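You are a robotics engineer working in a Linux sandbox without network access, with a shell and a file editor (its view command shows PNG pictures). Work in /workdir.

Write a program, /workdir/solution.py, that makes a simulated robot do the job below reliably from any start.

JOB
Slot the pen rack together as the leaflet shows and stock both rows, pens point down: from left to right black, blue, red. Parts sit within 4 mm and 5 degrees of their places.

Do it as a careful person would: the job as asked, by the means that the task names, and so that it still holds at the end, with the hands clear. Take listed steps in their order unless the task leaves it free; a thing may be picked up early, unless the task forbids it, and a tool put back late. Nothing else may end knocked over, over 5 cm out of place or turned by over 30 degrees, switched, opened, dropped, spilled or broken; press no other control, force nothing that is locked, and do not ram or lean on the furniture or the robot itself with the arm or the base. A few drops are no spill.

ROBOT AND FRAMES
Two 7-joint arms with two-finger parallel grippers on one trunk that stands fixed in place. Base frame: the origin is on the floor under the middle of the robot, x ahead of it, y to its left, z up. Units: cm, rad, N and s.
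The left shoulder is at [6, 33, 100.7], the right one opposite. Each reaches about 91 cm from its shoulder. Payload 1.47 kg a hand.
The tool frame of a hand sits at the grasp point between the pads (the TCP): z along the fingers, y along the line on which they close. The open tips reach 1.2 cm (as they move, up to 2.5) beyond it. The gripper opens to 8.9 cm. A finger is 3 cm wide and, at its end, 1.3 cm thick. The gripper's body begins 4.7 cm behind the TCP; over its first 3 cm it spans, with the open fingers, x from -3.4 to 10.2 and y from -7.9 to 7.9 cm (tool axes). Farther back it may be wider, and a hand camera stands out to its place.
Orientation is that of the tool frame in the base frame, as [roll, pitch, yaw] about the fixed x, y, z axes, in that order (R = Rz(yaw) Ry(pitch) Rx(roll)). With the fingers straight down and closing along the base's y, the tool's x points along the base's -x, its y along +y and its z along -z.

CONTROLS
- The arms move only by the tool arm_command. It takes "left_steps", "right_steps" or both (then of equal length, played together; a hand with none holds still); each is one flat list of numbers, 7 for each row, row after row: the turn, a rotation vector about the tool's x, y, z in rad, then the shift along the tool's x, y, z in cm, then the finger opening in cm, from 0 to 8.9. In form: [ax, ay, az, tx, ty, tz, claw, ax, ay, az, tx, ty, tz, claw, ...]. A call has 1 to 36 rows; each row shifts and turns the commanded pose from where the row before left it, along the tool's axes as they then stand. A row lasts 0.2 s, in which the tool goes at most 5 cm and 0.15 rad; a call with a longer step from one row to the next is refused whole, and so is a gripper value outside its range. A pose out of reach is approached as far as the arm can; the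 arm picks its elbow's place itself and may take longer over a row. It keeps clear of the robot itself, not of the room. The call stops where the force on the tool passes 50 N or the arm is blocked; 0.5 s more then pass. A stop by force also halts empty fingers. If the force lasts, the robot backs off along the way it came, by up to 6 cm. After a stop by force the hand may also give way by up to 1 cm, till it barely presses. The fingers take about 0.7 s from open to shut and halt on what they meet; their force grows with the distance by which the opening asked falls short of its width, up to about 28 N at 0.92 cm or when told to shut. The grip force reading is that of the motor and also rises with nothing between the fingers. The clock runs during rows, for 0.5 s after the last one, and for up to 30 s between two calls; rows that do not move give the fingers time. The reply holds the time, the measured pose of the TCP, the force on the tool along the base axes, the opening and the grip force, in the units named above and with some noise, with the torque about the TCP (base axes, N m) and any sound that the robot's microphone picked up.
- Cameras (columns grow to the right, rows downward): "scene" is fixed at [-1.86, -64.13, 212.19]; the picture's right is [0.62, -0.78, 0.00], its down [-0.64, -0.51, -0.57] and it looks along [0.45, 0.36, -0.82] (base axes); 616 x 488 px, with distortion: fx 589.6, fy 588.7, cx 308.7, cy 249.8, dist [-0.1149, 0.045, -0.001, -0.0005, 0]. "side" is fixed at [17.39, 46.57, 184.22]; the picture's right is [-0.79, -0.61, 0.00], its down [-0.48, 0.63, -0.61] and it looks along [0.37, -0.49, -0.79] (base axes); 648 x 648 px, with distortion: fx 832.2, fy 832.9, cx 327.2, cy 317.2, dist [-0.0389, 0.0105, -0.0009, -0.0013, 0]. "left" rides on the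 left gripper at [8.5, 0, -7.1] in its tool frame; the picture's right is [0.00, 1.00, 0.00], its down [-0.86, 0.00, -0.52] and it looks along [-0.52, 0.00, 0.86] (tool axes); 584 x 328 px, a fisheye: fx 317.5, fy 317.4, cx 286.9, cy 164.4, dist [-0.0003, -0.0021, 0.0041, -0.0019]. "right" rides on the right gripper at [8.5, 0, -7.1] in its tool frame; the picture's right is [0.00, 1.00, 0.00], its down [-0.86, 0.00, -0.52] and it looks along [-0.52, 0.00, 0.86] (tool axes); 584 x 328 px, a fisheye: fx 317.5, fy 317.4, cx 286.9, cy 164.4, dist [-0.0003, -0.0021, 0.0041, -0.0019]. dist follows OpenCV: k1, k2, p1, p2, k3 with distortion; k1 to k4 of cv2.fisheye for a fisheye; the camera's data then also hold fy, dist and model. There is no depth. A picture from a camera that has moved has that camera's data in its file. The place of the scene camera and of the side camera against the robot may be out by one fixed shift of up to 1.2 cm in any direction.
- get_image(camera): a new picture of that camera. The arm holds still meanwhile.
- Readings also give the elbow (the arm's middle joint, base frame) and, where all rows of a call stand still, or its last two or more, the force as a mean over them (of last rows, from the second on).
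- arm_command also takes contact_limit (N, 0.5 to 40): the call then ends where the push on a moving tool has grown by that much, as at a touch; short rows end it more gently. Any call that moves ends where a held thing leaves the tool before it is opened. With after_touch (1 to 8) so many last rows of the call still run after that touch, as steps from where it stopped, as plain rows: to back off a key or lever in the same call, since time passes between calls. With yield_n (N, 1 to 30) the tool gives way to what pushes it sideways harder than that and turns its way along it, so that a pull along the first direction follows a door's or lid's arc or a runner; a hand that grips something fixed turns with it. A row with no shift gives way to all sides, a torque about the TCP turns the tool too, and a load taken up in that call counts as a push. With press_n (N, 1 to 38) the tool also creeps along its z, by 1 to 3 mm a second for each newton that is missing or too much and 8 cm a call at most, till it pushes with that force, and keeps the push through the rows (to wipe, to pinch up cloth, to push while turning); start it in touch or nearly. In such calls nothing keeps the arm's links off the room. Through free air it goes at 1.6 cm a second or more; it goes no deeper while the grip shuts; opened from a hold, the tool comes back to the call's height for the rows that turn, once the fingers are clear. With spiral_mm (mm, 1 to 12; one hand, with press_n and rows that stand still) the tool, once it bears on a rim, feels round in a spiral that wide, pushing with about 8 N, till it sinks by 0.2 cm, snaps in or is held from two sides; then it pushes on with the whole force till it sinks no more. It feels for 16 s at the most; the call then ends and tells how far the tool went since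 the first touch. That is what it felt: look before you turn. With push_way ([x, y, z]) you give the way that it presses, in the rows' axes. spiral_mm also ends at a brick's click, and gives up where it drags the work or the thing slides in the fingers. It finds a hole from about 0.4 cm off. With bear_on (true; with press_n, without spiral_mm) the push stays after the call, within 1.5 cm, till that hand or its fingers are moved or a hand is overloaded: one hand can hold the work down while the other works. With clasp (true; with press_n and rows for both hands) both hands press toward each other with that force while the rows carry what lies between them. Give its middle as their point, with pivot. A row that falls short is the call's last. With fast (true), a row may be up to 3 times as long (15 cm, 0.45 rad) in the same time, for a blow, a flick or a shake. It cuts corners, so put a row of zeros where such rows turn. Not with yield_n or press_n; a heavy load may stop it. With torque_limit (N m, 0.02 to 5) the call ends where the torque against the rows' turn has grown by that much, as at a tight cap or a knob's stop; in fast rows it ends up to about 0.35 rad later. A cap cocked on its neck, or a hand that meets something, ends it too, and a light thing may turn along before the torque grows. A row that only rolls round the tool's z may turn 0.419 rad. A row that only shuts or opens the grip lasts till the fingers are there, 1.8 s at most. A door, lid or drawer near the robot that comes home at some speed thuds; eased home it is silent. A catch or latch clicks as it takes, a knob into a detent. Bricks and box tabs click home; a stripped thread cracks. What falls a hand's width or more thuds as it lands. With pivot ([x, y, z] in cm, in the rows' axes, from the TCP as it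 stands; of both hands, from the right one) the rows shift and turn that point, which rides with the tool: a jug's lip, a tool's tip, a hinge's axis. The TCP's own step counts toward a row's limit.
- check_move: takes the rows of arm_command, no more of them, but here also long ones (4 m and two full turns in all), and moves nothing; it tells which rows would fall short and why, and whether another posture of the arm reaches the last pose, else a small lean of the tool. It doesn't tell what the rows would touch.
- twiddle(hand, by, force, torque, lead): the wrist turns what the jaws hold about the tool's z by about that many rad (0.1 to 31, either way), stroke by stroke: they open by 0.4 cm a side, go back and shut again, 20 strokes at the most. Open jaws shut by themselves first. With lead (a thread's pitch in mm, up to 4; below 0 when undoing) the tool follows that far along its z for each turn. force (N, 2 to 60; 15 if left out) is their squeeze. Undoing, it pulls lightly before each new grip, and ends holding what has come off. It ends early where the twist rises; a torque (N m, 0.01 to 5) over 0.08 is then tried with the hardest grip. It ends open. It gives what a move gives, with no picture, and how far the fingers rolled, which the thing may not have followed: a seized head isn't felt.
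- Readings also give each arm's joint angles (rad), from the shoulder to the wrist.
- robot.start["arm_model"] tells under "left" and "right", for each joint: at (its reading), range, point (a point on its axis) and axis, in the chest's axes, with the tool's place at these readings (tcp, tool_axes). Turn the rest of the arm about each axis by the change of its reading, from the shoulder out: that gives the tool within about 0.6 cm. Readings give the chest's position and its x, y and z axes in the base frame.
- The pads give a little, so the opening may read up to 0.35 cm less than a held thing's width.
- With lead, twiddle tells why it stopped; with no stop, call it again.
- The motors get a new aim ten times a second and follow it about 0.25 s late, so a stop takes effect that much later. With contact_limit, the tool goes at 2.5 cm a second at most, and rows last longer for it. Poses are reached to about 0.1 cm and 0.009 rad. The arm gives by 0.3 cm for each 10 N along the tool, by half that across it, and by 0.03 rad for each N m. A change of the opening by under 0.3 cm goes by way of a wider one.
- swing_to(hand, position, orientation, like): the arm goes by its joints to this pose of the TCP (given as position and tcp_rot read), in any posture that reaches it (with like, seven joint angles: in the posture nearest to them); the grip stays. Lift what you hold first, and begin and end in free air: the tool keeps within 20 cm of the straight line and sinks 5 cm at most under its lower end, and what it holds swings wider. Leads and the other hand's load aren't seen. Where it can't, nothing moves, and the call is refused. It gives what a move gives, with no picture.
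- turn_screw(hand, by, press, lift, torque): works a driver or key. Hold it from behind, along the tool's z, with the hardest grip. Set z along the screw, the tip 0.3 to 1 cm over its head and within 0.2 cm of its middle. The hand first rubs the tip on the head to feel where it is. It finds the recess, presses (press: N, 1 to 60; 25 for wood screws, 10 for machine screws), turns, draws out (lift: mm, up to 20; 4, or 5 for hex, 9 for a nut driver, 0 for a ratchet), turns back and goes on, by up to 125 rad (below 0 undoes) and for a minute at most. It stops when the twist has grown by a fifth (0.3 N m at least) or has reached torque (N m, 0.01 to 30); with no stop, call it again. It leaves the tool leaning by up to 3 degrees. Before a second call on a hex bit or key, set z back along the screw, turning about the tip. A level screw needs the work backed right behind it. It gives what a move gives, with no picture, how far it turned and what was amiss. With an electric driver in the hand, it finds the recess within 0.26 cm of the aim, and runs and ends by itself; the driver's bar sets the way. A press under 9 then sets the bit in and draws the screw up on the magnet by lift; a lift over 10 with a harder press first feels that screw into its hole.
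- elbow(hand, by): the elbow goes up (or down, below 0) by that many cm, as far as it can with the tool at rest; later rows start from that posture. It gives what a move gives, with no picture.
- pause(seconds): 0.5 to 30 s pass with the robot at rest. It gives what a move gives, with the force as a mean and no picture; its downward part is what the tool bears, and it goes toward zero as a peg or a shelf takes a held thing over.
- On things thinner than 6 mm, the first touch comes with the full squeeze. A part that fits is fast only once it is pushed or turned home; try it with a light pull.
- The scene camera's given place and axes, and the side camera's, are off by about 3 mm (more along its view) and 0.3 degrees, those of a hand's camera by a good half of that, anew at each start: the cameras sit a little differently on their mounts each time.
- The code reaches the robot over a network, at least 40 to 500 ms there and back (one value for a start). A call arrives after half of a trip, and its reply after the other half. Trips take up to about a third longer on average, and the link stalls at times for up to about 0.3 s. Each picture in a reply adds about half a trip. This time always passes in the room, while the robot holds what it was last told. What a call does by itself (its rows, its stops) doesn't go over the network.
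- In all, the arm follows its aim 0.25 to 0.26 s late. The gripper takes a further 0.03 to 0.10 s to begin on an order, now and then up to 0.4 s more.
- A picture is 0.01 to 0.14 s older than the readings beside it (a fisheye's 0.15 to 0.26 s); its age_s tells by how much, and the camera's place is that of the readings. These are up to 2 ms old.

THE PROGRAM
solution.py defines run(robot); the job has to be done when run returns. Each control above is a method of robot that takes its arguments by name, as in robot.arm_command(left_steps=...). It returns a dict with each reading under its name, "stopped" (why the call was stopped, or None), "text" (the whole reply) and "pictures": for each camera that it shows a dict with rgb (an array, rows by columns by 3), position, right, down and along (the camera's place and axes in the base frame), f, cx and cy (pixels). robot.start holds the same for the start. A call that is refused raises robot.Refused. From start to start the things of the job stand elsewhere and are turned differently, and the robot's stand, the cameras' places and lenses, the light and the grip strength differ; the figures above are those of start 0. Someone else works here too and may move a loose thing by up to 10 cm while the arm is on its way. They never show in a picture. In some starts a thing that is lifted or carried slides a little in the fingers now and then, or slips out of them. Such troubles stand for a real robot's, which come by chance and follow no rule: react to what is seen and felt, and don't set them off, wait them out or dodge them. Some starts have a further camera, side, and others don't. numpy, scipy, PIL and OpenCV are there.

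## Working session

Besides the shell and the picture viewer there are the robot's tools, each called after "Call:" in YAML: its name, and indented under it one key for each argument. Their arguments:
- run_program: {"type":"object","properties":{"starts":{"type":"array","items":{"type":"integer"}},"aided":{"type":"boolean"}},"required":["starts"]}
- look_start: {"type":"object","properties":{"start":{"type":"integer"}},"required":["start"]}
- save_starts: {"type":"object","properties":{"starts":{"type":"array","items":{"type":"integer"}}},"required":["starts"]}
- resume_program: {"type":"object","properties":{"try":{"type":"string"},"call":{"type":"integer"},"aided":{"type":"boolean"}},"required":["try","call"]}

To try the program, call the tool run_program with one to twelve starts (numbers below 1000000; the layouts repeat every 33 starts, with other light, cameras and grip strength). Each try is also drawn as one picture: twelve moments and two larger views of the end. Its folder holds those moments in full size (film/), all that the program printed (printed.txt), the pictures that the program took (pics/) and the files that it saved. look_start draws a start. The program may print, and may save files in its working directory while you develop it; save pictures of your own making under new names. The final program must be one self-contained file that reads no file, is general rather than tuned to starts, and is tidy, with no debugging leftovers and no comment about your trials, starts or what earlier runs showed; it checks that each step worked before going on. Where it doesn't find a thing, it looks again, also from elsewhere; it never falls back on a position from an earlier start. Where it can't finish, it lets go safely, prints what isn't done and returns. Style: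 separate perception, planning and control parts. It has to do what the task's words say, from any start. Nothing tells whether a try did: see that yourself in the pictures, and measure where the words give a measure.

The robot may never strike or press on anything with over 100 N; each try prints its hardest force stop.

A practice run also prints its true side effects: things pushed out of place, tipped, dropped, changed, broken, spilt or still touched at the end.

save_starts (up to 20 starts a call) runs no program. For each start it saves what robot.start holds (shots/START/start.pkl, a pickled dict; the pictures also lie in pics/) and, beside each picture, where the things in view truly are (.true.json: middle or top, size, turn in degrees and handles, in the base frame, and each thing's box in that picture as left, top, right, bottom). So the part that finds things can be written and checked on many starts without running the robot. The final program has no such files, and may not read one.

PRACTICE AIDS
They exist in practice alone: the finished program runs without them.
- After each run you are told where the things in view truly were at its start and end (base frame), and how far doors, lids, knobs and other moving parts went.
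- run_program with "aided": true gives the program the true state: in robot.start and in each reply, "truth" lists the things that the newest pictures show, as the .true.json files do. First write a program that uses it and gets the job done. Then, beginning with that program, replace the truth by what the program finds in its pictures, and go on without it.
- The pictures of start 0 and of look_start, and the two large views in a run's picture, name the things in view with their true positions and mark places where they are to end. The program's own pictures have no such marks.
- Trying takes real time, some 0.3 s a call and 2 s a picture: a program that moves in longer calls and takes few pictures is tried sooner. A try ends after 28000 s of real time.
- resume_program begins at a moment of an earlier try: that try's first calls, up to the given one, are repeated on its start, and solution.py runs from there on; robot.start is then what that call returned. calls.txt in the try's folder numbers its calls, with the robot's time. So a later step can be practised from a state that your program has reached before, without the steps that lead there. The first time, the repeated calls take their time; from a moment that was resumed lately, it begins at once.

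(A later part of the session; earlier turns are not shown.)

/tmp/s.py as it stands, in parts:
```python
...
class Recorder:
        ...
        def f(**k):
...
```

```bash
cd /workdir; python3 - <<'EOF'
import numpy as np
T={160:((61,12),[(63.1,8.6,-11),(57.3,15.5,9),(62.5,11.6,-24),(57.0,12.2,150),(57.4,8.2,35),(62.8,15.4,142)]),
161:((66,-3),[(68.1,-7.0,-41),(67.7,0.4,-4),(68.0,-3.3,-25),(62.3,-3.2,105),(61.8,-6.5,161),(62.2,0.2,-130)]),
162:((61,2),[(62.9,-1.8,-14),(57.2,5.6,8),(63.0,1.7,-24),(57.1,1.7,150),(57.3,-1.8,55),(62.8,5.4,142)]),
163:((61,2),[(63.1,-1.9,-14),(57.0,5.8,-36),(63.1,1.7,-24),(57.0,2.0,150),(57.4,-1.6,55),(62.9,5.5,143)]),
164:((61,-8),[(57.2,-12.0,-76),(57.3,-4.6,39),(57.1,-7.7,64),(62.8,-8.3,-150),(62.7,-12.0,-156),(62.2,-4.7,148)]),
165:((66,-8),[(67.7,-11.9,-29),(62.4,-4.7,1),(67.8,-8.2,-24),(61.8,-8.0,150),(62.1,-11.6,55),(67.8,-4.9,-119)]),
166:((61,2),[(57.0,-1.9,-135),(57.4,5.3,-51),(62.9,1.7,-39),(57.4,1.6,-43),(62.9,-1.7,84),(62.5,5.4,144)]),
167:((61,2),[(57.1,-1.8,150),(56.8,5.3,-45),(62.8,1.8,-29),(57.4,2.2,-15),(62.3,-1.8,79),(62.6,5.8,156)]),
168:((61,-3),[(62.9,-6.9,-27),(62.8,0.6,37),(62.4,-3.2,65),(57.0,-2.8,120),(57.3,-7.0,-95),(57.3,0.2,-85)]),
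169:((66,7),[(68.1,3.6,-1),(62.4,10.2,-56),(67.5,6.7,-11),(62.3,6.8,118),(62.5,3.1,5),(67.5,10.7,159)]),
170:((66,12),[(68.0,8.0,-28),(62.3,15.2,-34),(68.0,11.7,-11),(61.6,11.6,180),(61.7,8.1,145),(67.7,15.3,169)]),
171:((66,7),[(62.3,3.0,-82),(62.3,10.2,-92),(67.9,6.9,-19),(62.0,7.1,105),(67.9,3.3,85),(67.3,10.4,142)])}
holes=np.array([(x,y) for x in(-3.95,1.65) for y in(3.6,0,-3.6)])
for clip in (0.10,0.14):
  A=[];ok=0
  for s,(b,Q) in T.items():
    q=[]
    for x,y,a in Q:
        p=np.array([x,y])-clip*np.array([np.cos(np.radians(a)),np.sin(np.radians(a))]); d=p-(holes+b); q.append(d[np.linalg.norm(d,axis=1).argmin()])
    r=np.linalg.norm(q,axis=1); A+=list(r); ok+=r.max()<=0.4
    if clip==0.14: print(s,np.round(10*r,1),' '.join('%+.0f,%+.0f'%tuple(10*v) for v in q))
  A=np.array(A); print(clip,(A>0.4).sum(),'of',len(A),'over 4 mm; max',A.max().round(2),'tries with all six within',ok)
EOF
grep -h "HOME.*pen" runs/036_start*/notes.txt | python3 -c "
import sys,re,numpy as np
A=np.array([[float(x) for x in re.findall(r'-?\d+\.\d*',l.split('True')[-1])] for l in sys.stdin if 'True' in l]); t=np.hypot(A[:,3],A[:,4]); print('tilt by own vision',len(t),np.percentile(t,[50,90,99,100]).round(1),(t>5).mean())"
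```

```text
0.1 18 of 72 over 4 mm; max 0.53 tries with all six within 2
160 [3.9 1.7 4.4 1.5 3.7 3.9] +3,+2 +1,-1 -3,-3 +1,+1 +2,-3 +3,-3
161 [4.6 2.1 3.3 4.4 1.3 3.8] +3,-3 -1,-2 +2,-2 +3,-3 -1,+1 +2,-3
162 [2.  0.2 3.3 4.1 3.6 3.9] +1,-2 +0,-0 +2,-2 +2,-4 +2,-3 +3,-3
163 [4.1 3.3 4.  1.  2.9 4.1] +3,-3 -2,+3 +3,-2 +1,-1 +3,-1 +4,-2
164 [2.9 3.2 1.7 3.6 3.9 5. ] +1,-3 +1,-3 -0,+2 +3,-2 +2,-3 -3,-4
165 [2.4 3.7 1.4 1.5 1.2 4.4] -1,-2 +2,-3 +0,-1 -1,-1 -0,-1 +2,-4
166 [2.1 3.2 2.5 3.9 3.4 2.8] +0,-2 +3,-2 +1,-2 +2,-3 +2,-2 -0,-3
167 [3.2 4.  1.3 3.2 5.1 1.6] +2,-3 -3,-2 +0,-1 +2,+2 -4,-3 +1,+1
168 [2.7 0.9 4.5 0.8 3.7 3.5] +1,-2 +0,-1 -3,-3 +0,+1 +3,-3 +2,-3
169 [3.7 3.9 4.  4.5 4.4 0.5] +3,+2 +3,-3 -3,-3 +3,-3 +3,-3 -0,+0
170 [4.  3.5 3.5 5.1 4.5 3.8] +2,-3 +1,-3 +2,-3 -3,-4 -2,-4 +2,-3
171 [3.5 3.6 1.3 0.4 3.4 3.7] +2,-3 +3,-3 +1,-1 -0,-0 +2,-2 -2,-3
0.14 17 of 72 over 4 mm; max 0.51 tries with all six within 2
tilt by own vision 144 [2.7 4.2 6.6 8.4] 0.05555555555555555
```

Call:
run_program:
  starts: [175,176,177,178,179,180,181,182,183,184,185,186]

```text
start 175: the program ran to its end; ended at 1083 s after 612 calls; force stops 0; side effects: none; picture: runs/038_start175/film.png
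truly, at the start (base frame, cm): side panel middle [65.4, 29.5, 80.8], turned 9.0 degrees; hole plate middle [80.9, 4.8, 75.4], turned -95.0 degrees; side panel middle [69.8, 30.2, 80.8], turned -171.0 degrees; hole plate middle [87.1, 4.2, 75.4], turned -95.0 degrees; header panel middle [74.6, 30.9, 80.8], turned -81.0 degrees; click pen middle [64.6, -13.6, 81.7], turned -73.0 degrees; click pen middle [65.9, -17.5, 81.7], turned -3.0 degrees; click pen middle [67.1, -21.4, 81.7], turned 67.0 degrees; click pen middle [69.0, -12.0, 81.7], turned 137.0 degrees; click pen middle [70.3, -16.1, 81.7], turned -153.0 degrees; click pen middle [71.7, -20.2, 81.7], turned -83.0 degrees; arm sleeve pack middle [38.0, 70.0, 98.1], turned -6.0 degrees; arm sleeve pack middle [22.0, 70.0, 98.1], turned -1.0 degrees; arm sleeve pack middle [6.0, 70.0, 98.1], turned 4.0 degrees; date bag middle [36.0, 70.6, 65.4], turned 3.0 degrees; date bag middle [11.6, 70.9, 65.4], turned -2.0 degrees
truly, at the end (base frame, cm): side panel middle [65.9, -4.5, 80.8], turned -91.0 degrees; hole plate middle [67.6, 2.0, 83.6], turned -90.0 degrees; side panel middle [66.0, 8.7, 80.8], turned -91.0 degrees; hole plate middle [62.0, 2.1, 80.2], turned -90.0 degrees; header panel middle [71.0, 2.0, 89.0], turned -90.0 degrees; click pen middle [67.9, -2.0, 85.5], turned -91.0 degrees; click pen middle [68.1, 5.4, 85.5], turned 37.0 degrees; click pen middle [67.6, 2.4, 85.5], turned 63.0 degrees; click pen middle [61.6, 1.9, 82.1], turned 157.0 degrees; click pen middle [62.2, -1.7, 82.1], turned -36.0 degrees; click pen middle [62.1, 5.3, 82.1], turned -83.0 degrees; arm sleeve pack middle [38.0, 70.0, 98.1], turned -6.0 degrees; arm sleeve pack middle [22.0, 70.0, 98.1], turned -1.0 degrees
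The rack is put together and stocked.

start 176: the program ran to its end; ended at 995 s after 548 calls; force stops 0; side effects: none; picture: runs/038_start176/film.png
truly, at the start (base frame, cm): side panel middle [62.8, 18.4, 80.8], turned 13.0 degrees; hole plate middle [81.8, -15.9, 75.4], turned -60.0 degrees; side panel middle [67.2, 19.3, 80.8], turned -167.0 degrees; hole plate middle [87.1, -12.8, 75.4], turned -60.0 degrees; header panel middle [71.9, 20.4, 80.8], turned -77.0 degrees; click pen middle [65.5, -22.1, 81.7], turned -79.0 degrees; click pen middle [66.4, -26.1, 81.7], turned -9.0 degrees; click pen middle [67.2, -30.1, 81.7], turned 61.0 degrees; click pen middle [70.1, -20.9, 81.7], turned 131.0 degrees; click pen middle [70.9, -25.2, 81.7], turned -159.0 degrees; click pen middle [71.9, -29.4, 81.7], turned -89.0 degrees; arm sleeve pack middle [38.0, 60.0, 98.1], turned -6.0 degrees; arm sleeve pack middle [22.0, 60.0, 98.1], turned -1.0 degrees; date bag middle [36.0, 60.6, 65.4], turned 3.0 degrees; arm sleeve pack middle [6.0, 60.0, 98.1], turned 4.0 degrees
truly, at the end (base frame, cm): side panel middle [66.0, -14.6, 80.8], turned -90.0 degrees; hole plate middle [62.1, -8.0, 80.2], turned -90.0 degrees; side panel middle [66.0, -1.4, 80.8], turned -90.0 degrees; hole plate middle [67.7, -8.0, 83.6], turned -90.0 degrees; header panel middle [71.1, -8.0, 89.0], turned -90.0 degrees; click pen middle [68.1, -11.8, 85.5], turned 30.0 degrees; click pen middle [62.5, -4.7, 82.1], turned -20.0 degrees; click pen middle [68.1, -8.3, 85.5], turned -9.0 degrees; click pen middle [62.5, -8.3, 82.1], turned 15.0 degrees; click pen middle [62.2, -12.0, 82.1], turned -155.0 degrees; click pen middle [67.3, -4.8, 85.5], turned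 -116.0 degrees; arm sleeve pack middle [38.0, 60.0, 98.1], turned -6.0 degrees; arm sleeve pack middle [22.0, 60.0, 98.1], turned -1.0 degrees; arm sleeve pack middle [6.0, 60.0, 98.1], turned 4.0 degrees
The rack is put together and stocked.

start 177: the program ran to its end; ended at 2327 s after 1063 calls; force stops 0; side effects: click pen red on the floor; picture: runs/038_start177/film.png
truly, at the start (base frame, cm): side panel middle [57.7, 28.8, 80.8], turned 27.0 degrees; hole plate middle [72.6, 7.3, 75.4], turned -89.0 degrees; side panel middle [61.7, 30.8, 80.8], turned -153.0 degrees; hole plate middle [78.8, 7.5, 75.4], turned -89.0 degrees; header panel middle [66.0, 33.0, 80.8], turned -63.0 degrees; click pen middle [59.8, -15.6, 81.7], turned -64.0 degrees; click pen middle [61.7, -19.2, 81.7], turned 6.0 degrees; click pen middle [63.5, -22.9, 81.7], turned 76.0 degrees; click pen middle [63.9, -13.3, 81.7], turned 146.0 degrees; click pen middle [65.8, -17.2, 81.7], turned -144.0 degrees; click pen middle [67.8, -21.0, 81.7], turned -74.0 degrees; arm sleeve pack middle [33.0, 75.0, 98.1], turned -6.0 degrees; arm sleeve pack middle [17.0, 75.0, 98.1], turned -1.0 degrees; date bag middle [31.0, 75.6, 65.4], turned 3.0 degrees
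truly, at the end (base frame, cm): side panel middle [60.9, 0.4, 80.8], turned -90.0 degrees; hole plate middle [56.9, 7.0, 80.2], turned 90.0 degrees; side panel middle [60.9, 13.6, 80.8], turned -90.0 degrees; hole plate middle [62.6, 6.9, 83.6], turned -90.0 degrees; header panel middle [65.9, 6.9, 89.0], turned -90.0 degrees; click pen middle [62.2, 3.6, 85.5], turned 178.0 degrees; click pen middle [57.1, 10.6, 82.1], turned 27.0 degrees; click pen middle [62.3, 6.5, 85.5], turned -15.0 degrees; click pen middle [57.1, 7.2, 82.1], turned -178.0 degrees; click pen middle [39.4, -81.4, 0.5], turned 152.0 degrees; click pen middle [62.0, 10.1, 85.4], turned 165.0 degrees; arm sleeve pack middle [33.0, 75.0, 98.1], turned -6.0 degrees; panel holder middle [61.7, 30.8, 75.0], turned -63.0 degrees
Trouble: the blue pen of the back row does not go in.
Trouble: the red pen of the back row does not go in.
Trouble: the pen has left the right hand.
Trouble: no part for the red pen of the front row is to be seen within reach.
Trouble: no part for the red pen of the front row is to be seen within reach.
Trouble: no part for the red pen of the front row is to be seen within reach.
Trouble: no part for the red pen of the front row is to be seen within reach.
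Trouble: no part for the red pen of the front row is to be seen within reach.
Trouble: no part for the red pen of the front row is to be seen within reach.
Trouble: no part for the red pen of the front row is to be seen within reach.
Not in place: red pen of the front row.

start 178: the program ran to its end; ended at 1001 s after 552 calls; force stops 0; side effects: none; picture: runs/038_start178/film.png
truly, at the start (base frame, cm): side panel middle [56.5, 24.1, 80.8], turned -14.0 degrees; hole plate middle [76.0, -7.0, 75.4], turned -88.0 degrees; side panel middle [60.9, 23.0, 80.8], turned 166.0 degrees; hole plate middle [82.2, -6.7, 75.4], turned -88.0 degrees; header panel middle [65.6, 21.8, 80.8], turned -104.0 degrees; click pen middle [60.6, -17.1, 81.7], turned -88.0 degrees; click pen middle [60.8, -21.2, 81.7], turned -18.0 degrees; click pen middle [60.9, -25.3, 81.7], turned 52.0 degrees; click pen middle [65.3, -16.7, 81.7], turned 122.0 degrees; click pen middle [65.4, -21.1, 81.7], turned -168.0 degrees; click pen middle [65.6, -25.4, 81.7], turned -98.0 degrees; panel holder middle [60.9, 23.0, 75.0], turned -104.0 degrees; pen rack base middle [61.0, -3.0, 76.7], turned -90.0 degrees
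truly, at the end (base frame, cm): side panel middle [60.9, -9.6, 80.8], turned -90.0 degrees; hole plate middle [62.6, -3.1, 83.6], turned -90.0 degrees; side panel middle [60.9, 3.6, 80.8], turned -90.0 degrees; hole plate middle [57.0, -3.0, 80.2], turned -90.0 degrees; header panel middle [66.0, -3.0, 89.0], turned -90.0 degrees; click pen middle [57.0, -6.8, 82.1], turned -61.0 degrees; click pen middle [57.1, 0.2, 82.1], turned -155.0 degrees; click pen middle [63.0, -2.8, 85.5], turned -6.0 degrees; click pen middle [56.7, -2.7, 82.1], turned 74.0 degrees; click pen middle [62.9, -6.2, 85.5], turned 85.0 degrees; click pen middle [62.8, 0.4, 85.5], turned 141.0 degrees; arm sleeve pack middle [33.0, 65.0, 98.1], turned -6.0 degrees
The rack is put together and stocked.

start 179: the program ran to its end; ended at 1048 s after 584 calls; force stops 0; side effects: none; picture: runs/038_start179/film.png
truly, at the start (base frame, cm): side panel middle [54.4, 22.4, 80.8], turned 0.0 degrees; hole plate middle [74.8, 7.5, 75.4], turned -98.0 degrees; side panel middle [58.9, 22.4, 80.8], turned -180.0 degrees; hole plate middle [81.0, 6.6, 75.4], turned -98.0 degrees; header panel middle [63.7, 22.4, 80.8], turned -90.0 degrees; click pen middle [63.2, -17.8, 81.7], turned -55.0 degrees; click pen middle [65.7, -21.1, 81.7], turned 15.0 degrees; click pen middle [68.0, -24.5, 81.7], turned 85.0 degrees; click pen middle [67.0, -14.9, 81.7], turned 155.0 degrees; click pen middle [69.4, -18.5, 81.7], turned -135.0 degrees; click pen middle [71.9, -22.0, 81.7], turned -65.0 degrees; panel holder middle [58.9, 22.4, 75.0], turned -90.0 degrees; pen rack base middle [61.0, 2.0, 76.7], turned -90.0 degrees
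truly, at the end (base frame, cm): side panel middle [60.9, 8.6, 80.8], turned -90.0 degrees; hole plate middle [62.6, 2.0, 83.6], turned -90.0 degrees; side panel middle [60.9, -4.6, 80.8], turned -90.0 degrees; hole plate middle [57.0, 2.0, 80.2], turned -90.0 degrees; header panel middle [66.0, 2.0, 89.0], turned -90.0 degrees; click pen middle [62.9, -2.0, 85.5], turned -44.0 degrees; click pen middle [62.3, 5.2, 85.5], turned -126.0 degrees; click pen middle [62.8, 2.3, 85.5], turned 64.0 degrees; click pen middle [57.2, 1.7, 82.1], turned 165.0 degrees; click pen middle [57.2, -1.8, 82.1], turned -95.0 degrees; click pen middle [57.3, 5.2, 82.1], turned -58.0 degrees; arm sleeve pack middle [33.0, 70.0, 98.1], turned -6.0 degrees; arm sleeve pack middle [17.0, 70.0, 98.1], turned -1.0 degrees; panel holder middle [58.7, 22.4, 75.0], turned -90.0 degrees
Trouble: the pen has left the right hand.
The rack is put together and stocked.

start 180: the program ran to its end; ended at 1118 s after 522 calls; force stops 0; side effects: none; picture: runs/038_start180/film.png
truly, at the start (base frame, cm): side panel middle [57.8, 22.2, 80.8], turned 27.0 degrees; hole plate middle [74.2, -0.2, 75.4], turned -93.0 degrees; side panel middle [61.9, 24.3, 80.8], turned -153.0 degrees; hole plate middle [80.4, -0.5, 75.4], turned -93.0 degrees; header panel middle [66.2, 26.5, 80.8], turned -63.0 degrees; click pen middle [60.3, -18.6, 81.7], turned -78.0 degrees; click pen middle [61.3, -22.6, 81.7], turned -8.0 degrees; click pen middle [62.2, -26.6, 81.7], turned 62.0 degrees; click pen middle [64.9, -17.3, 81.7], turned 132.0 degrees; click pen middle [65.8, -21.6, 81.7], turned -158.0 degrees; click pen middle [66.8, -25.8, 81.7], turned -88.0 degrees; panel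 holder middle [61.9, 24.3, 75.0], turned -63.0 degrees; pen rack base middle [61.0, 2.0, 76.7], turned -90.0 degrees
truly, at the end (base frame, cm): side panel middle [61.0, -4.6, 80.8], turned -90.0 degrees; hole plate middle [62.6, 2.0, 83.6], turned -90.0 degrees; side panel middle [60.9, 8.6, 80.8], turned -90.0 degrees; hole plate middle [57.0, 1.9, 80.2], turned -90.0 degrees; header panel middle [66.0, 2.0, 89.0], turned -90.0 degrees; click pen middle [63.0, -1.9, 85.5], turned -29.0 degrees; click pen middle [57.4, 5.4, 82.1], turned -9.0 degrees; click pen middle [63.0, 1.7, 85.5], turned -24.0 degrees; click pen middle [57.0, 2.0, 82.1], turned 120.0 degrees; click pen middle [56.8, -1.3, 82.1], turned 55.0 degrees; click pen middle [62.7, 5.4, 85.5], turned 142.0 degrees; arm sleeve pack middle [33.0, 70.0, 98.1], turned -6.0 degrees; arm sleeve pack middle [17.0, 70.0, 98.1], turned -1.0 degrees
The rack is put together and stocked.

start 181: the program ran to its end; ended at 1229 s after 568 calls; force stops 0; side effects: none; picture: runs/038_start181/film.png
truly, at the start (base frame, cm): side panel middle [65.2, 15.8, 80.8], turned -3.0 degrees; hole plate middle [72.5, -4.7, 75.4], turned -90.0 degrees; side panel middle [69.7, 15.6, 80.8], turned 177.0 degrees; hole plate middle [78.7, -4.7, 75.4], turned -90.0 degrees; header panel middle [74.6, 15.3, 80.8], turned -93.0 degrees; click pen middle [58.6, -23.3, 81.7], turned -70.0 degrees; click pen middle [60.2, -27.1, 81.7], turned 0.0 degrees; click pen middle [61.6, -30.9, 81.7], turned 70.0 degrees; click pen middle [63.0, -21.4, 81.7], turned 140.0 degrees; click pen middle [64.4, -25.5, 81.7], turned -150.0 degrees; click pen middle [66.0, -29.5, 81.7], turned -80.0 degrees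; panel holder middle [69.7, 15.6, 75.0], turned -93.0 degrees; pen rack base middle [61.0, -8.0, 76.7], turned -90.0 degrees
truly, at the end (base frame, cm): side panel middle [60.9, -14.6, 80.8], turned -90.0 degrees; hole plate middle [62.6, -8.1, 83.6], turned -90.0 degrees; side panel middle [60.9, -1.4, 80.8], turned -90.0 degrees; hole plate middle [56.9, -8.1, 80.2], turned -90.0 degrees; header panel middle [65.9, -8.1, 89.0], turned -90.0 degrees; click pen middle [62.8, -11.9, 85.5], turned -75.0 degrees; click pen middle [57.1, -4.7, 82.1], turned -5.0 degrees; click pen middle [62.9, -8.3, 85.5], turned -10.0 degrees; click pen middle [56.9, -8.0, 82.1], turned 166.0 degrees; click pen middle [57.1, -11.8, 82.1], turned 97.0 degrees; click pen middle [62.5, -4.4, 85.5], turned 153.0 degrees; arm sleeve pack middle [33.0, 60.0, 98.1], turned -6.0 degrees; arm sleeve pack middle [17.0, 60.0, 98.1], turned -1.0 degrees; pen block middle [62.3, -26.1, 76.5], turned -70.0 degrees
The rack is put together and stocked.

start 182: the program ran to its end; ended at 1121 s after 511 calls; force stops 0; side effects: none; picture: runs/038_start182/film.png
truly, at the start (base frame, cm): side panel middle [52.4, 39.1, 80.8], turned 4.0 degrees; hole plate middle [73.4, 14.3, 75.4], turned -84.0 degrees; side panel middle [56.9, 39.4, 80.8], turned -176.0 degrees; hole plate middle [79.6, 14.9, 75.4], turned -84.0 degrees; header panel middle [61.8, 39.7, 80.8], turned -86.0 degrees; click pen middle [54.1, -7.1, 81.7], turned -71.0 degrees; click pen middle [55.5, -11.0, 81.7], turned -1.0 degrees; click pen middle [56.7, -14.9, 81.7], turned 69.0 degrees; click pen middle [58.5, -5.4, 81.7], turned 139.0 degrees; click pen middle [59.8, -9.5, 81.7], turned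 -151.0 degrees; click pen middle [61.3, -13.6, 81.7], turned -81.0 degrees; pen block middle [57.6, -10.2, 76.5], turned -71.0 degrees; panel holder middle [56.9, 39.4, 75.0], turned -86.0 degrees; pen rack base middle [61.0, 12.0, 76.7], turned -90.0 degrees; plate rest middle [76.5, 14.6, 74.6], turned -84.0 degrees
truly, at the end (base frame, cm): side panel middle [61.0, 5.4, 80.8], turned -90.0 degrees; hole plate middle [62.7, 12.0, 83.6], turned -90.0 degrees; side panel middle [60.9, 18.6, 80.8], turned -90.0 degrees; hole plate middle [57.1, 12.0, 80.2], turned -90.0 degrees; header panel middle [66.0, 12.0, 89.0], turned -90.0 degrees; click pen middle [62.8, 8.3, 85.5], turned -29.0 degrees; click pen middle [57.1, 15.6, 82.1], turned 26.0 degrees; click pen middle [63.0, 11.7, 85.5], turned -24.0 degrees; click pen middle [56.7, 12.3, 82.1], turned 152.0 degrees; click pen middle [57.4, 8.2, 82.1], turned 55.0 degrees; click pen middle [62.8, 15.3, 85.5], turned 159.0 degrees; panel holder middle [56.9, 39.4, 75.0], turned -86.0 degrees
The rack is put together and stocked.

start 183: the program ran to its end; ended at 1015 s after 548 calls; force stops 0; side effects: none; picture: runs/038_start183/film.png
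truly, at the start (base frame, cm): side panel middle [62.9, 25.8, 80.8], turned 25.0 degrees; hole plate middle [76.4, -3.3, 75.4], turned -83.0 degrees; side panel middle [67.0, 27.7, 80.8], turned -155.0 degrees; hole plate middle [82.5, -2.5, 75.4], turned -83.0 degrees; header panel middle [71.4, 29.8, 80.8], turned -65.0 degrees; click pen middle [61.1, -11.7, 81.7], turned -89.0 degrees; click pen middle [61.3, -15.8, 81.7], turned -19.0 degrees; click pen middle [61.4, -19.8, 81.7], turned 51.0 degrees; click pen middle [65.8, -11.3, 81.7], turned 121.0 degrees; click pen middle [65.9, -15.6, 81.7], turned -169.0 degrees; click pen middle [66.1, -19.9, 81.7], turned -99.0 degrees; arm sleeve pack middle [33.0, 70.0, 98.1], turned -6.0 degrees; arm sleeve pack middle [17.0, 70.0, 98.1], turned -1.0 degrees; arm sleeve pack middle [1.0, 70.0, 98.1], turned 4.0 degrees; date bag middle [31.0, 70.6, 65.4], turned 3.0 degrees
truly, at the end (base frame, cm): side panel middle [60.9, -4.6, 80.8], turned -90.0 degrees; hole plate middle [57.0, 2.0, 80.2], turned -90.0 degrees; side panel middle [61.0, 8.6, 80.8], turned -90.0 degrees; hole plate middle [62.6, 2.0, 83.6], turned -90.0 degrees; header panel middle [66.0, 2.0, 89.0], turned -90.0 degrees; click pen middle [57.2, -2.0, 82.1], turned -135.0 degrees; click pen middle [56.9, 5.8, 82.1], turned -20.0 degrees; click pen middle [62.5, 1.7, 85.5], turned 2.0 degrees; click pen middle [57.4, 1.7, 82.1], turned -12.0 degrees; click pen middle [62.3, -1.3, 85.5], turned 175.0 degrees; click pen middle [62.7, 5.6, 85.5], turned 151.0 degrees; arm sleeve pack middle [33.0, 70.0, 98.1], turned -6.0 degrees; arm sleeve pack middle [17.0, 70.0, 98.1], turned -1.0 degrees
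The rack is put together and stocked.

start 184: the program ran to its end; ended at 922 s after 543 calls; force stops 0; side effects: none; picture: runs/038_start184/film.png
truly, at the start (base frame, cm): side panel middle [62.5, 17.9, 80.8], turned 5.0 degrees; hole plate middle [74.7, -2.6, 75.4], turned -100.0 degrees; side panel middle [67.0, 18.3, 80.8], turned -175.0 degrees; hole plate middle [80.8, -3.7, 75.4], turned -100.0 degrees; header panel middle [71.9, 18.8, 80.8], turned -85.0 degrees; click pen middle [63.0, -19.1, 81.7], turned -81.0 degrees; click pen middle [63.7, -23.2, 81.7], turned -11.0 degrees; click pen middle [64.3, -27.2, 81.7], turned 59.0 degrees; click pen middle [67.6, -18.2, 81.7], turned 129.0 degrees; click pen middle [68.2, -22.5, 81.7], turned -161.0 degrees; click pen middle [69.0, -26.7, 81.7], turned -91.0 degrees; arm sleeve pack middle [33.0, 65.0, 98.1], turned -6.0 degrees; arm sleeve pack middle [17.0, 65.0, 98.1], turned -1.0 degrees; date bag middle [31.0, 65.6, 65.4], turned 3.0 degrees; pen block middle [66.0, -22.8, 76.5], turned -81.0 degrees; pen rack base middle [61.0, -3.0, 76.7], turned -90.0 degrees
truly, at the end (base frame, cm): side panel middle [60.9, -9.6, 80.8], turned -90.0 degrees; hole plate middle [62.6, -3.0, 83.6], turned -90.0 degrees; side panel middle [61.0, 3.6, 80.8], turned -90.0 degrees; hole plate middle [57.0, -3.1, 80.2], turned -90.0 degrees; header panel middle [66.0, -3.0, 89.0], turned -90.0 degrees; click pen middle [62.8, -6.4, 85.5], turned -59.0 degrees; click pen middle [57.5, 0.3, 82.1], turned -21.0 degrees; click pen middle [62.4, -2.8, 85.5], turned -21.0 degrees; click pen middle [57.3, -3.2, 82.1], turned 77.0 degrees; click pen middle [57.0, -6.7, 82.1], turned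 115.0 degrees; click pen middle [62.7, 0.9, 85.5], turned 156.0 degrees; arm sleeve pack middle [33.0, 65.0, 98.1], turned -6.0 degrees; arm sleeve pack middle [17.0, 65.0, 98.1], turned -1.0 degrees
The rack is put together and stocked.

start 185: the program ran to its end; ended at 1007 s after 567 calls; force stops 0; side effects: none; picture: runs/038_start185/film.png
truly, at the start (base frame, cm): side panel middle [55.6, 27.6, 80.8], turned 2.0 degrees; hole plate middle [76.0, 9.8, 75.4], turned -102.0 degrees; side panel middle [60.1, 27.7, 80.8], turned -178.0 degrees; hole plate middle [82.0, 8.5, 75.4], turned -102.0 degrees; header panel middle [65.0, 27.9, 80.8], turned -88.0 degrees; click pen middle [65.2, -9.6, 81.7], turned -81.0 degrees; click pen middle [66.0, -13.6, 81.7], turned -11.0 degrees; click pen middle [66.6, -17.6, 81.7], turned 59.0 degrees; click pen middle [69.9, -8.6, 81.7], turned 129.0 degrees; click pen middle [70.5, -12.9, 81.7], turned -161.0 degrees; click pen middle [71.3, -17.1, 81.7], turned -91.0 degrees; panel holder middle [60.1, 27.7, 75.0], turned -88.0 degrees; pen rack base middle [61.0, 7.0, 76.7], turned -90.0 degrees
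truly, at the end (base frame, cm): side panel middle [61.0, 13.6, 80.8], turned -90.0 degrees; hole plate middle [62.7, 7.0, 83.6], turned -90.0 degrees; side panel middle [60.9, 0.4, 80.8], turned -90.0 degrees; hole plate middle [57.0, 7.0, 80.2], turned -90.0 degrees; header panel middle [66.0, 6.9, 89.0], turned -90.0 degrees; click pen middle [62.9, 3.0, 85.5], turned -90.0 degrees; click pen middle [62.5, 11.0, 85.5], turned 27.0 degrees; click pen middle [62.4, 7.4, 85.5], turned 65.0 degrees; click pen middle [57.1, 6.7, 82.1], turned 19.0 degrees; click pen middle [56.7, 2.9, 82.1], turned -105.0 degrees; click pen middle [57.3, 10.2, 82.1], turned -97.0 degrees; arm sleeve pack middle [33.0, 75.0, 98.1], turned -6.0 degrees; arm sleeve pack middle [17.0, 75.0, 98.1], turned -1.0 degrees; panel holder middle [60.1, 27.7, 75.0], turned -88.0 degrees
Trouble: the header has left the left hand.
The rack is put together and stocked.

start 186: the program ran to its end; ended at 973 s after 542 calls; force stops 0; side effects: none; picture: runs/038_start186/film.png
truly, at the start (base frame, cm): side panel middle [63.0, 26.0, 80.8], turned -37.0 degrees; hole plate middle [80.1, -1.4, 75.4], turned -89.0 degrees; side panel middle [66.6, 23.3, 80.8], turned 143.0 degrees; hole plate middle [86.3, -1.4, 75.4], turned -89.0 degrees; header panel middle [70.5, 20.3, 80.8], turned -127.0 degrees; click pen middle [68.6, -21.2, 81.7], turned -93.0 degrees; click pen middle [68.5, -25.3, 81.7], turned -23.0 degrees; click pen middle [68.3, -29.3, 81.7], turned 47.0 degrees; click pen middle [73.3, -21.1, 81.7], turned 117.0 degrees; click pen middle [73.1, -25.5, 81.7], turned -173.0 degrees; click pen middle [73.0, -29.8, 81.7], turned -103.0 degrees; arm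 sleeve pack middle [38.0, 65.0, 98.1], turned -6.0 degrees; arm sleeve pack middle [22.0, 65.0, 98.1], turned -1.0 degrees; date bag middle [36.0, 65.6, 65.4], turned 3.0 degrees
truly, at the end (base frame, cm): side panel middle [65.9, -9.6, 80.8], turned -90.0 degrees; hole plate middle [67.6, -3.0, 83.6], turned -90.0 degrees; side panel middle [66.0, 3.6, 80.8], turned -90.0 degrees; hole plate middle [62.0, -3.0, 80.2], turned -90.0 degrees; header panel middle [71.0, -2.9, 89.0], turned -90.0 degrees; click pen middle [67.9, -7.0, 85.5], turned -44.0 degrees; click pen middle [62.3, 0.5, 82.1], turned -21.0 degrees; click pen middle [68.0, -3.3, 85.5], turned -24.0 degrees; click pen middle [62.0, -3.3, 82.1], turned 150.0 degrees; click pen middle [62.1, -6.9, 82.1], turned 147.0 degrees; click pen middle [67.7, 0.3, 85.5], turned -115.0 degrees; arm sleeve pack middle [38.0, 65.0, 98.1], turned -6.0 degrees; arm sleeve pack middle [22.0, 65.0, 98.1], turned -1.0 degrees; arm sleeve pack middle [6.0, 65.0, 98.1], turned 4.0 degrees
The rack is put together and stocked.
```

```bash
cd /workdir; cmp solution.py keep/final_037.py && echo "solution.py is the tested final"; python3 dev/endpics.py '038*'; ls runs/038_start177; ls runs/038_start177/pics | wc -l; cat runs/038_start177/printed.txt; cat dev/endpics.py dev/pics.py; awk 'NR>=280 && NR<=640 {printf "%s:%s:%s ", $1, $2, substr($4,1,3)}' runs/038_start177/calls.txt
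```

```text
solution.py is the tested final
calls.txt
film
film.png
pics
printed.txt
solution.py
646
Trouble: the blue pen of the back row does not go in.
Trouble: the red pen of the back row does not go in.
Trouble: the pen has left the right hand.
Trouble: no part for the red pen of the front row is to be seen within reach.
Trouble: no part for the red pen of the front row is to be seen within reach.
Trouble: no part for the red pen of the front row is to be seen within reach.
Trouble: no part for the red pen of the front row is to be seen within reach.
Trouble: no part for the red pen of the front row is to be seen within reach.
Trouble: no part for the red pen of the front row is to be seen within reach.
Trouble: no part for the red pen of the front row is to be seen within reach.
Not in place: red pen of the front row.
"""endpics.py RUNGLOB: the audit picture of each run that looks at the rack most from the front"""
import sys,glob,json,numpy as np,cv2
tiles=[]
for d in sorted(glob.glob('/workdir/runs/'+sys.argv[1])):
    fs=sorted(glob.glob(d+'/pics/*.png'),key=lambda f:int(f.split('/')[-1].split('_')[0]))[-4:]
    f=max(fs,key=lambda f:json.load(open(f[:-3]+'json'))['along'][0]); j=json.load(open(f[:-3]+'json'))
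    im=cv2.imread(f); ang=np.degrees(np.arctan2(j['right'][2],-j['down'][2]))
    M=cv2.getRotationMatrix2D((292,164),ang,1.25); M[:,2]+=(200-292,200-164)
    im=cv2.warpAffine(im,M,(400,400),flags=cv2.INTER_CUBIC); im=np.clip(im*(215/np.percentile(im[im>0],98)),0,255).astype(np.uint8)
    cv2.putText(im,d.split('/')[-1],(5,18),0,.6,(0,255,255),2); tiles.append(im)
while len(tiles)%4: tiles.append(np.zeros_like(tiles[0]))
cv2.imwrite('/workdir/v/a.png',np.vstack([np.hstack(tiles[i:i+4]) for i in range(0,len(tiles),4)]))
"""pics.py RUN CALL...: the pictures of these calls (or the next ones) on one sheet v/a.png"""
import pickle,cv2,numpy as np,sys
l=pickle.load(open(f'/workdir/runs/{sys.argv[1]}/log.pkl','rb')); ims=[]
for c in map(int,sys.argv[2:]):
    while l[c][0]!='get_image': c+=1
    im=np.ascontiguousarray(list(l[c][2]['pictures'].values())[0]['rgb'][...,::-1]); im=cv2.resize(im,(584,328)); cv2.putText(im,f'{c} {l[c][1]["camera"]}',(4,16),0,.55,(0,255,255),2); ims.append(im)
n=3 if len(ims)>4 else 2
ims+=[0*ims[0]]*(-len(ims)%n)
cv2.imwrite('/workdir/v/a.png',np.vstack([np.hstack(ims[i:i+n]) for i in range(0,len(ims),n)]))
280:557.0:get 281:559.6:arm 282:561.2:arm 283:562.7:arm 284:571.1:arm 285:571.5:get 286:572.1:get 287:574.9:arm 288:578.4:arm 289:578.7:get 290:579.3:get 291:581.8:arm 292:585.8:arm 293:586.1:get 294:586.7:get 295:589.9:arm 296:592.7:arm 297:593.1:get 298:593.6:get 299:597.7:arm 300:600.0:arm 301:602.1:arm 302:602.4:get 303:603.0:get 304:609.3:che 305:614.7:arm 306:616.2:che 307:624.2:arm 308:624.6:get 309:626.4:arm 310:626.9:che 311:632.9:arm 312:633.2:get 313:635.3:arm 314:639.0:arm 315:640.4:arm 316:644.4:arm 317:646.2:che 318:652.6:arm 319:653.0:get 320:654.3:che 321:658.1:arm 322:658.5:get 323:661.9:arm 324:662.3:get 325:662.8:get 326:664.1:che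 327:667.4:arm 328:667.8:get 329:671.0:arm 330:672.5:arm 331:674.1:arm 332:677.0:arm 333:679.8:arm 334:682.1:arm 335:683.4:arm 336:685.5:arm 337:687.6:arm 338:688.0:get 339:688.6:get 340:690.2:che 341:693.5:arm 342:694.2:che 343:698.5:arm 344:700.1:swi 345:701.5:arm 346:701.9:che 347:705.6:arm 348:707.7:arm 349:709.1:arm 350:710.6:arm 351:713.8:arm 352:716.2:arm 353:716.7:che 354:720.3:arm 355:721.9:che 356:729.7:arm 357:730.1:get 358:732.4:che 359:739.8:arm 360:740.2:get 361:740.8:che 362:744.0:arm 363:745.4:che 364:750.4:arm 365:750.8:get 366:752.4:che 367:754.5:arm 368:754.9:get 369:761.1:che 370:765.2:arm 371:766.0:che 372:768.7:arm 373:769.1:get 374:770.7:arm 375:771.1:che 376:774.3:arm 377:774.6:get 378:776.5:arm 379:780.2:arm 380:781.7:arm 381:785.6:arm 382:787.5:che 383:792.5:arm 384:792.9:get 385:794.3:che 386:799.3:arm 387:799.6:get 388:802.9:arm 389:803.3:get 390:803.8:get 391:805.0:che 392:810.9:arm 393:811.4:get 394:814.3:arm 395:815.8:arm 396:817.3:arm 397:819.2:arm 398:819.7:get 399:820.3:get 400:822.8:che 401:831.0:arm 402:832.3:arm 403:832.6:get 404:835.8:arm 405:838.4:arm 406:838.8:get 407:839.3:get 408:841.3:che 409:849.6:arm 410:852.1:arm 411:852.4:get 412:855.7:arm 413:857.4:arm 414:857.8:get 415:858.4:get 416:859.6:che 417:864.0:arm 418:864.3:get 419:867.9:arm 420:869.8:arm 421:870.2:get 422:870.8:get 423:872.0:che 424:875.3:arm 425:875.7:get 426:879.0:arm 427:880.7:arm 428:881.1:get 429:881.7:get 430:883.0:che 431:886.1:arm 432:886.7:get 433:890.0:arm 434:891.9:arm 435:892.3:get 436:892.9:get 437:894.5:che 438:900.6:arm 439:901.0:get 440:904.3:arm 441:905.8:arm 442:906.2:get 443:906.7:get 444:908.0:che 445:917.0:arm 446:919.9:arm 447:920.2:get 448:923.6:arm 449:925.5:arm 450:925.9:get 451:926.4:get 452:929.1:che 453:937.5:arm 454:940.0:arm 455:940.4:get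 456:943.8:arm 457:945.4:arm 458:945.8:get 459:946.4:get 460:947.6:che 461:953.0:arm 462:953.4:get 463:956.6:arm 464:958.3:arm 465:958.6:get 466:959.2:get 467:960.8:che 468:966.0:arm 469:966.4:get 470:970.1:arm 471:971.8:arm 472:972.2:get 473:972.8:get 474:974.4:che 475:978.5:arm 476:978.9:get 477:981.9:arm 478:983.6:arm 479:984.0:get 480:984.5:get 481:985.8:che 482:990.0:arm 483:990.4:get 484:993.4:arm 485:995.0:arm 486:995.4:get 487:996.0:get 488:1000.1:che 489:1008.3:arm 490:1010.4:arm 491:1010.7:get 492:1014.0:arm 493:1015.8:arm 494:1016.2:get 495:1016.7:get 496:1018.4:che 497:1026.8:arm 498:1031.0:arm 499:1031.3:get 500:1036.7:arm 501:1037.1:get 502:1037.7:che 503:1044.0:arm 504:1045.6:arm 505:1046.0:get 506:1046.5:get 507:1048.2:che 508:1051.1:arm 509:1052.1:che 510:1056.3:arm 511:1056.7:get 512:1057.9:che 513:1065.3:arm 514:1065.7:get 515:1069.0:arm 516:1069.4:get 517:1070.0:get 518:1071.4:che 519:1079.8:arm 520:1086.3:arm 521:1086.7:get 522:1089.7:arm 523:1091.2:arm 524:1092.7:arm 525:1095.6:arm 526:1098.8:arm 527:1102.1:arm 528:1103.4:arm 529:1105.5:arm 530:1107.6:arm 531:1108.0:get 532:1108.6:get 533:1112.1:che 534:1116.4:arm 535:1118.0:swi 536:1118.8:che 537:1123.4:arm 538:1123.8:get 539:1125.8:arm 540:1126.3:che 541:1130.0:arm 542:1130.4:get 543:1132.3:arm 544:1136.0:arm 545:1138.1:arm 546:1142.0:arm 547:1143.2:che 548:1146.8:arm 549:1147.2:get 550:1150.1:che 551:1157.9:arm 552:1158.3:get 553:1161.5:arm 554:1161.9:get 555:1162.5:get 556:1166.2:che 557:1174.3:arm 558:1177.5:arm 559:1177.8:get 560:1181.0:arm 561:1182.6:arm 562:1184.1:arm 563:1186.2:arm 564:1186.6:get 565:1187.2:get 566:1188.4:che 567:1193.8:arm 568:1194.1:get 569:1197.3:arm 570:1198.9:arm 571:1199.3:get 572:1199.9:get 573:1201.2:che 574:1207.8:arm 575:1208.1:get 576:1211.5:arm 577:1213.1:arm 578:1213.5:get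 579:1214.1:get 580:1216.9:che 581:1225.2:arm 582:1226.7:arm 583:1227.1:get 584:1230.4:arm 585:1232.2:arm 586:1232.6:get 587:1233.1:get 588:1235.1:che 589:1241.8:arm 590:1242.3:get 591:1245.4:arm 592:1247.0:arm 593:1247.4:get 594:1248.1:get 595:1250.1:che 596:1256.2:arm 597:1256.5:get 598:1259.6:arm 599:1261.1:arm 600:1261.5:get 601:1262.0:get 602:1265.3:che 603:1273.7:arm 604:1275.6:arm 605:1276.0:get 606:1279.1:arm 607:1281.6:arm 608:1281.9:get 609:1282.5:get 610:1285.3:che 611:1293.6:arm 612:1297.3:arm 613:1297.7:get 614:1301.0:arm 615:1302.9:arm 616:1303.3:get 617:1304.0:get 618:1310.0:che 619:1318.4:arm 620:1320.9:arm 621:1321.2:get 622:1324.1:arm 623:1325.7:arm 624:1326.1:get 625:1326.7:get 626:1328.0:che 627:1336.2:arm 628:1339.7:arm 629:1340.1:get 630:1343.5:arm 631:1345.2:arm 632:1345.5:get 633:1346.1:get 634:1350.9:che 635:1359.1:arm 636:1362.2:arm 637:1362.6:get 638:1365.9:arm 639:1367.5:arm 640:1367.9:get 
```

View /workdir/v/a.png

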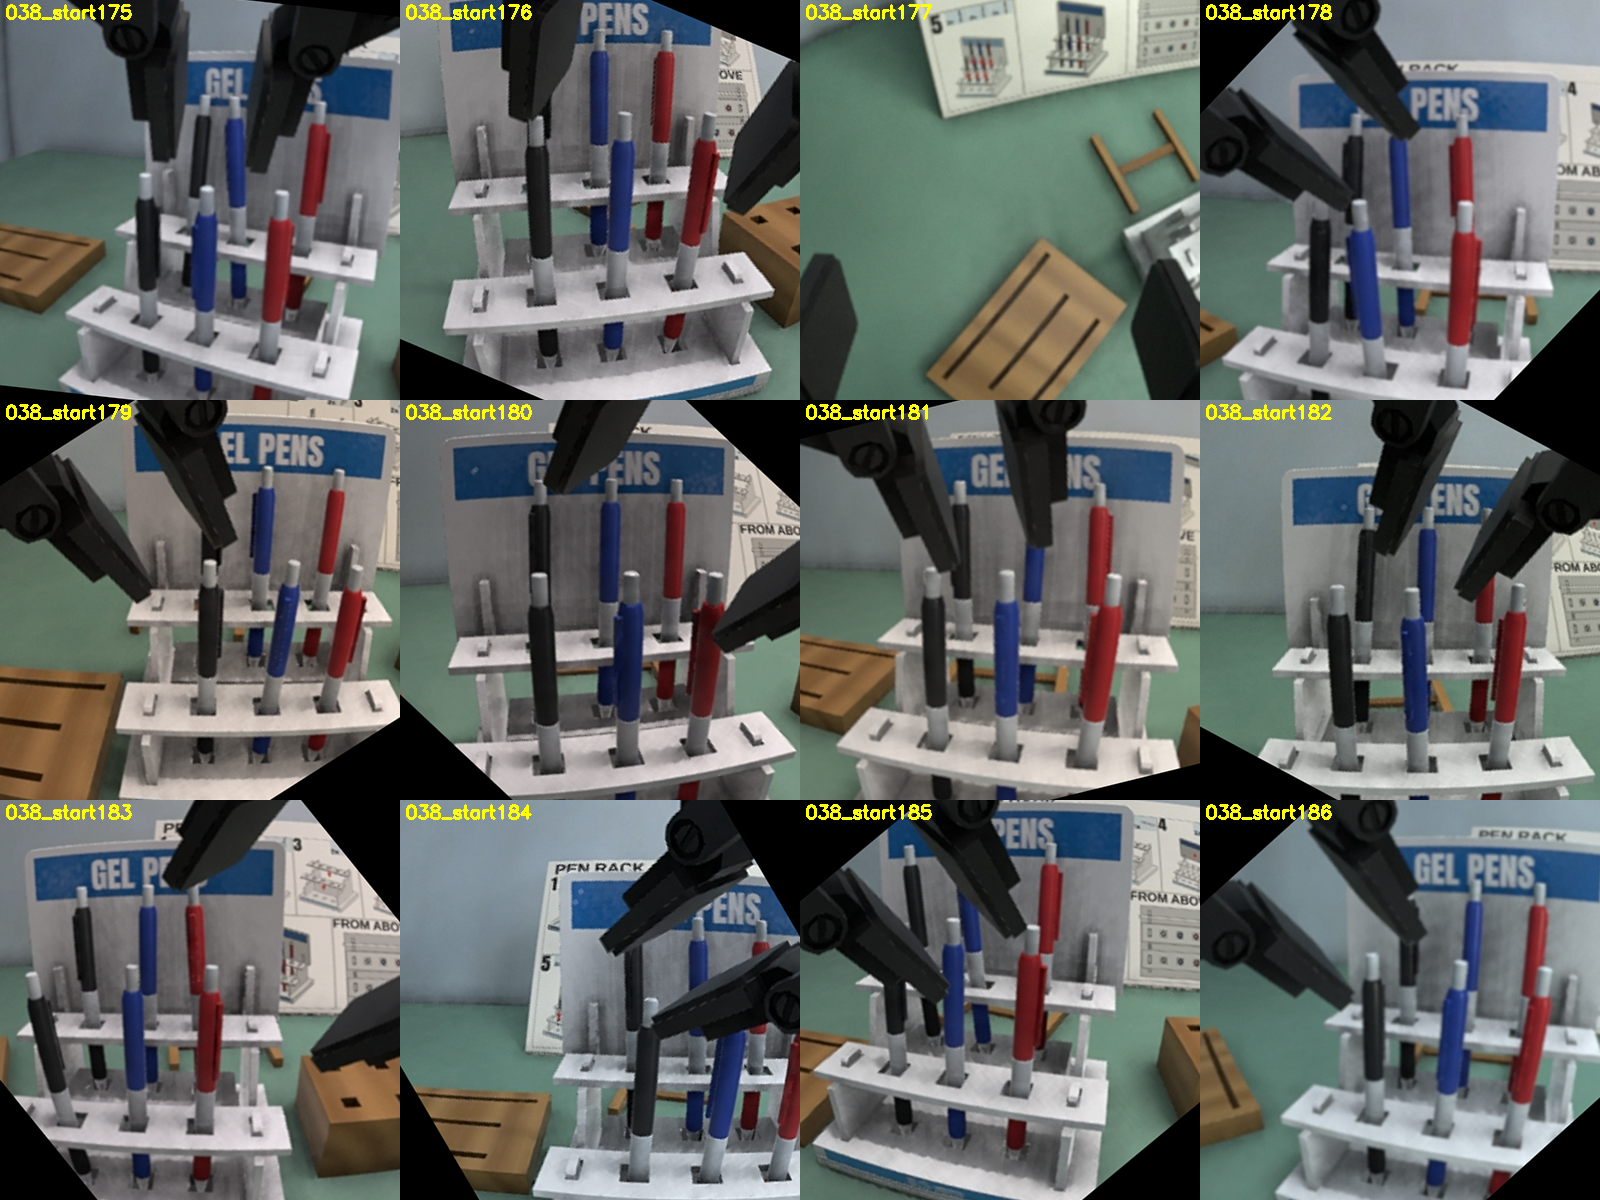

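```bash
cd /workdir; ls runs/038_start177/pics | grep png | tr '\n' ' ' | cut -c1-600; echo; awk 'NR>=640 && NR<=760 {printf "%s:%s:%s ", $1, $2, substr($4,1,3)}' runs/038_start177/calls.txt; echo; python3 - <<'EOF'
import glob,cv2,numpy as np
d='/workdir/runs/038_start177'
calls=[int(l.split()[0]) for l in open(d+'/calls.txt') if 'get_image' in l]
fs=sorted(glob.glob(d+'/pics/*.png'),key=lambda f:int(f.split('/')[-1].split('_')[0]))
print(len(calls),len(fs),fs[:5]); by=dict(zip(reversed(calls),reversed(fs)))
ims=[]
for c in (399,403,407,425,447,462,565,583,597):
    c=min(k for k in by if k>=c); im=cv2.resize(cv2.imread(by[c]),(584,328)); cv2.putText(im,f'{c} {by[c].split("/")[-1]}',(4,16),0,.55,(0,255,255),2); ims.append(im)
cv2.imwrite('/workdir/v/b.png',np.vstack([np.hstack(ims[i:i+3]) for i in range(0,9,3)]))
EOF
```

```text
000_left.png 000_right.png 000_scene.png 000_side.png 009_left.png 013_left.png 016_right.png 020_right.png 027_left.png 031_left.png 035_left.png 041_right.png 046_right.png 050_right.png 058_left.png 062_left.png 069_right.png 074_right.png 080_left.png 085_left.png 091_left.png 094_left.png 098_right.png 1001_left.png 1006_right.png 1009_right.png 100_left.png 1014_left.png 1017_left.png 101_right.png 1022_right.png 1025_right.png 1028_left.png 1031_left.png 1035_right.png 1038_right.png 1043_left.png 1046_left.png 1049_left.png 1052_left.png 1057_right.png 1060_right.png 1066_left.png 1069

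640:1367.9:get 641:1368.5:get 642:1370.6:che 643:1378.8:arm 644:1380.3:arm 645:1380.7:get 646:1384.1:arm 647:1385.7:arm 648:1386.0:get 649:1386.6:get 650:1389.5:che 651:1397.8:arm 652:1399.1:arm 653:1399.5:get 654:1402.5:arm 655:1404.0:arm 656:1404.4:get 657:1405.0:get 658:1406.4:che 659:1414.6:arm 660:1419.7:arm 661:1420.1:get 662:1423.4:arm 663:1425.0:arm 664:1425.4:get 665:1426.0:get 666:1428.4:che 667:1436.6:arm 668:1441.6:arm 669:1442.0:get 670:1446.0:arm 671:1446.5:get 672:1447.1:che 673:1451.2:arm 674:1452.9:arm 675:1453.3:get 676:1454.0:che 677:1456.3:arm 678:1456.7:get 679:1458.5:che 680:1461.4:arm 681:1463.6:swi 682:1472.1:che 683:1475.8:arm 684:1476.2:get 685:1477.2:che 686:1480.9:arm 687:1481.3:get 688:1482.3:che 689:1485.7:arm 690:1486.0:get 691:1487.9:arm 692:1488.5:che 693:1491.7:arm 694:1492.1:get 695:1494.0:arm 696:1497.5:arm 697:1501.4:arm 698:1502.6:arm 699:1503.9:arm 700:1506.2:arm 701:1508.8:arm 702:1509.3:che 703:1514.2:arm 704:1516.0:swi 705:1519.8:che 706:1522.1:arm 707:1522.5:get 708:1523.5:che 709:1527.3:arm 710:1527.7:get 711:1528.6:che 712:1531.3:arm 713:1531.7:get 714:1533.1:arm 715:1533.5:che 716:1538.1:arm 717:1538.5:get 718:1540.3:arm 719:1544.0:arm 720:1545.4:arm 721:1546.7:arm 722:1548.8:arm 723:1551.5:arm 724:1552.0:che 725:1556.2:arm 726:1557.4:che 727:1561.3:arm 728:1561.8:get 729:1563.0:che 730:1566.4:arm 731:1566.8:get 732:1570.0:arm 733:1570.4:get 734:1571.0:get 735:1572.1:che 736:1575.7:arm 737:1576.1:get 738:1579.0:arm 739:1580.5:arm 740:1582.0:arm 741:1584.9:arm 742:1587.9:arm 743:1590.2:arm 744:1591.5:arm 745:1593.7:arm 746:1596.0:arm 747:1596.3:get 748:1596.9:get 749:1600.8:che 750:1604.8:arm 751:1606.5:swi 752:1607.3:che 753:1615.5:arm 754:1615.9:get 755:1617.5:arm 756:1618.0:che 757:1620.7:arm 758:1621.2:get 759:1623.0:arm 760:1626.7:arm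 
319 323 ['/workdir/runs/038_start177/pics/000_scene.png', '/workdir/runs/038_start177/pics/000_left.png', '/workdir/runs/038_start177/pics/000_right.png', '/workdir/runs/038_start177/pics/000_side.png', '/workdir/runs/038_start177/pics/009_left.png']
```

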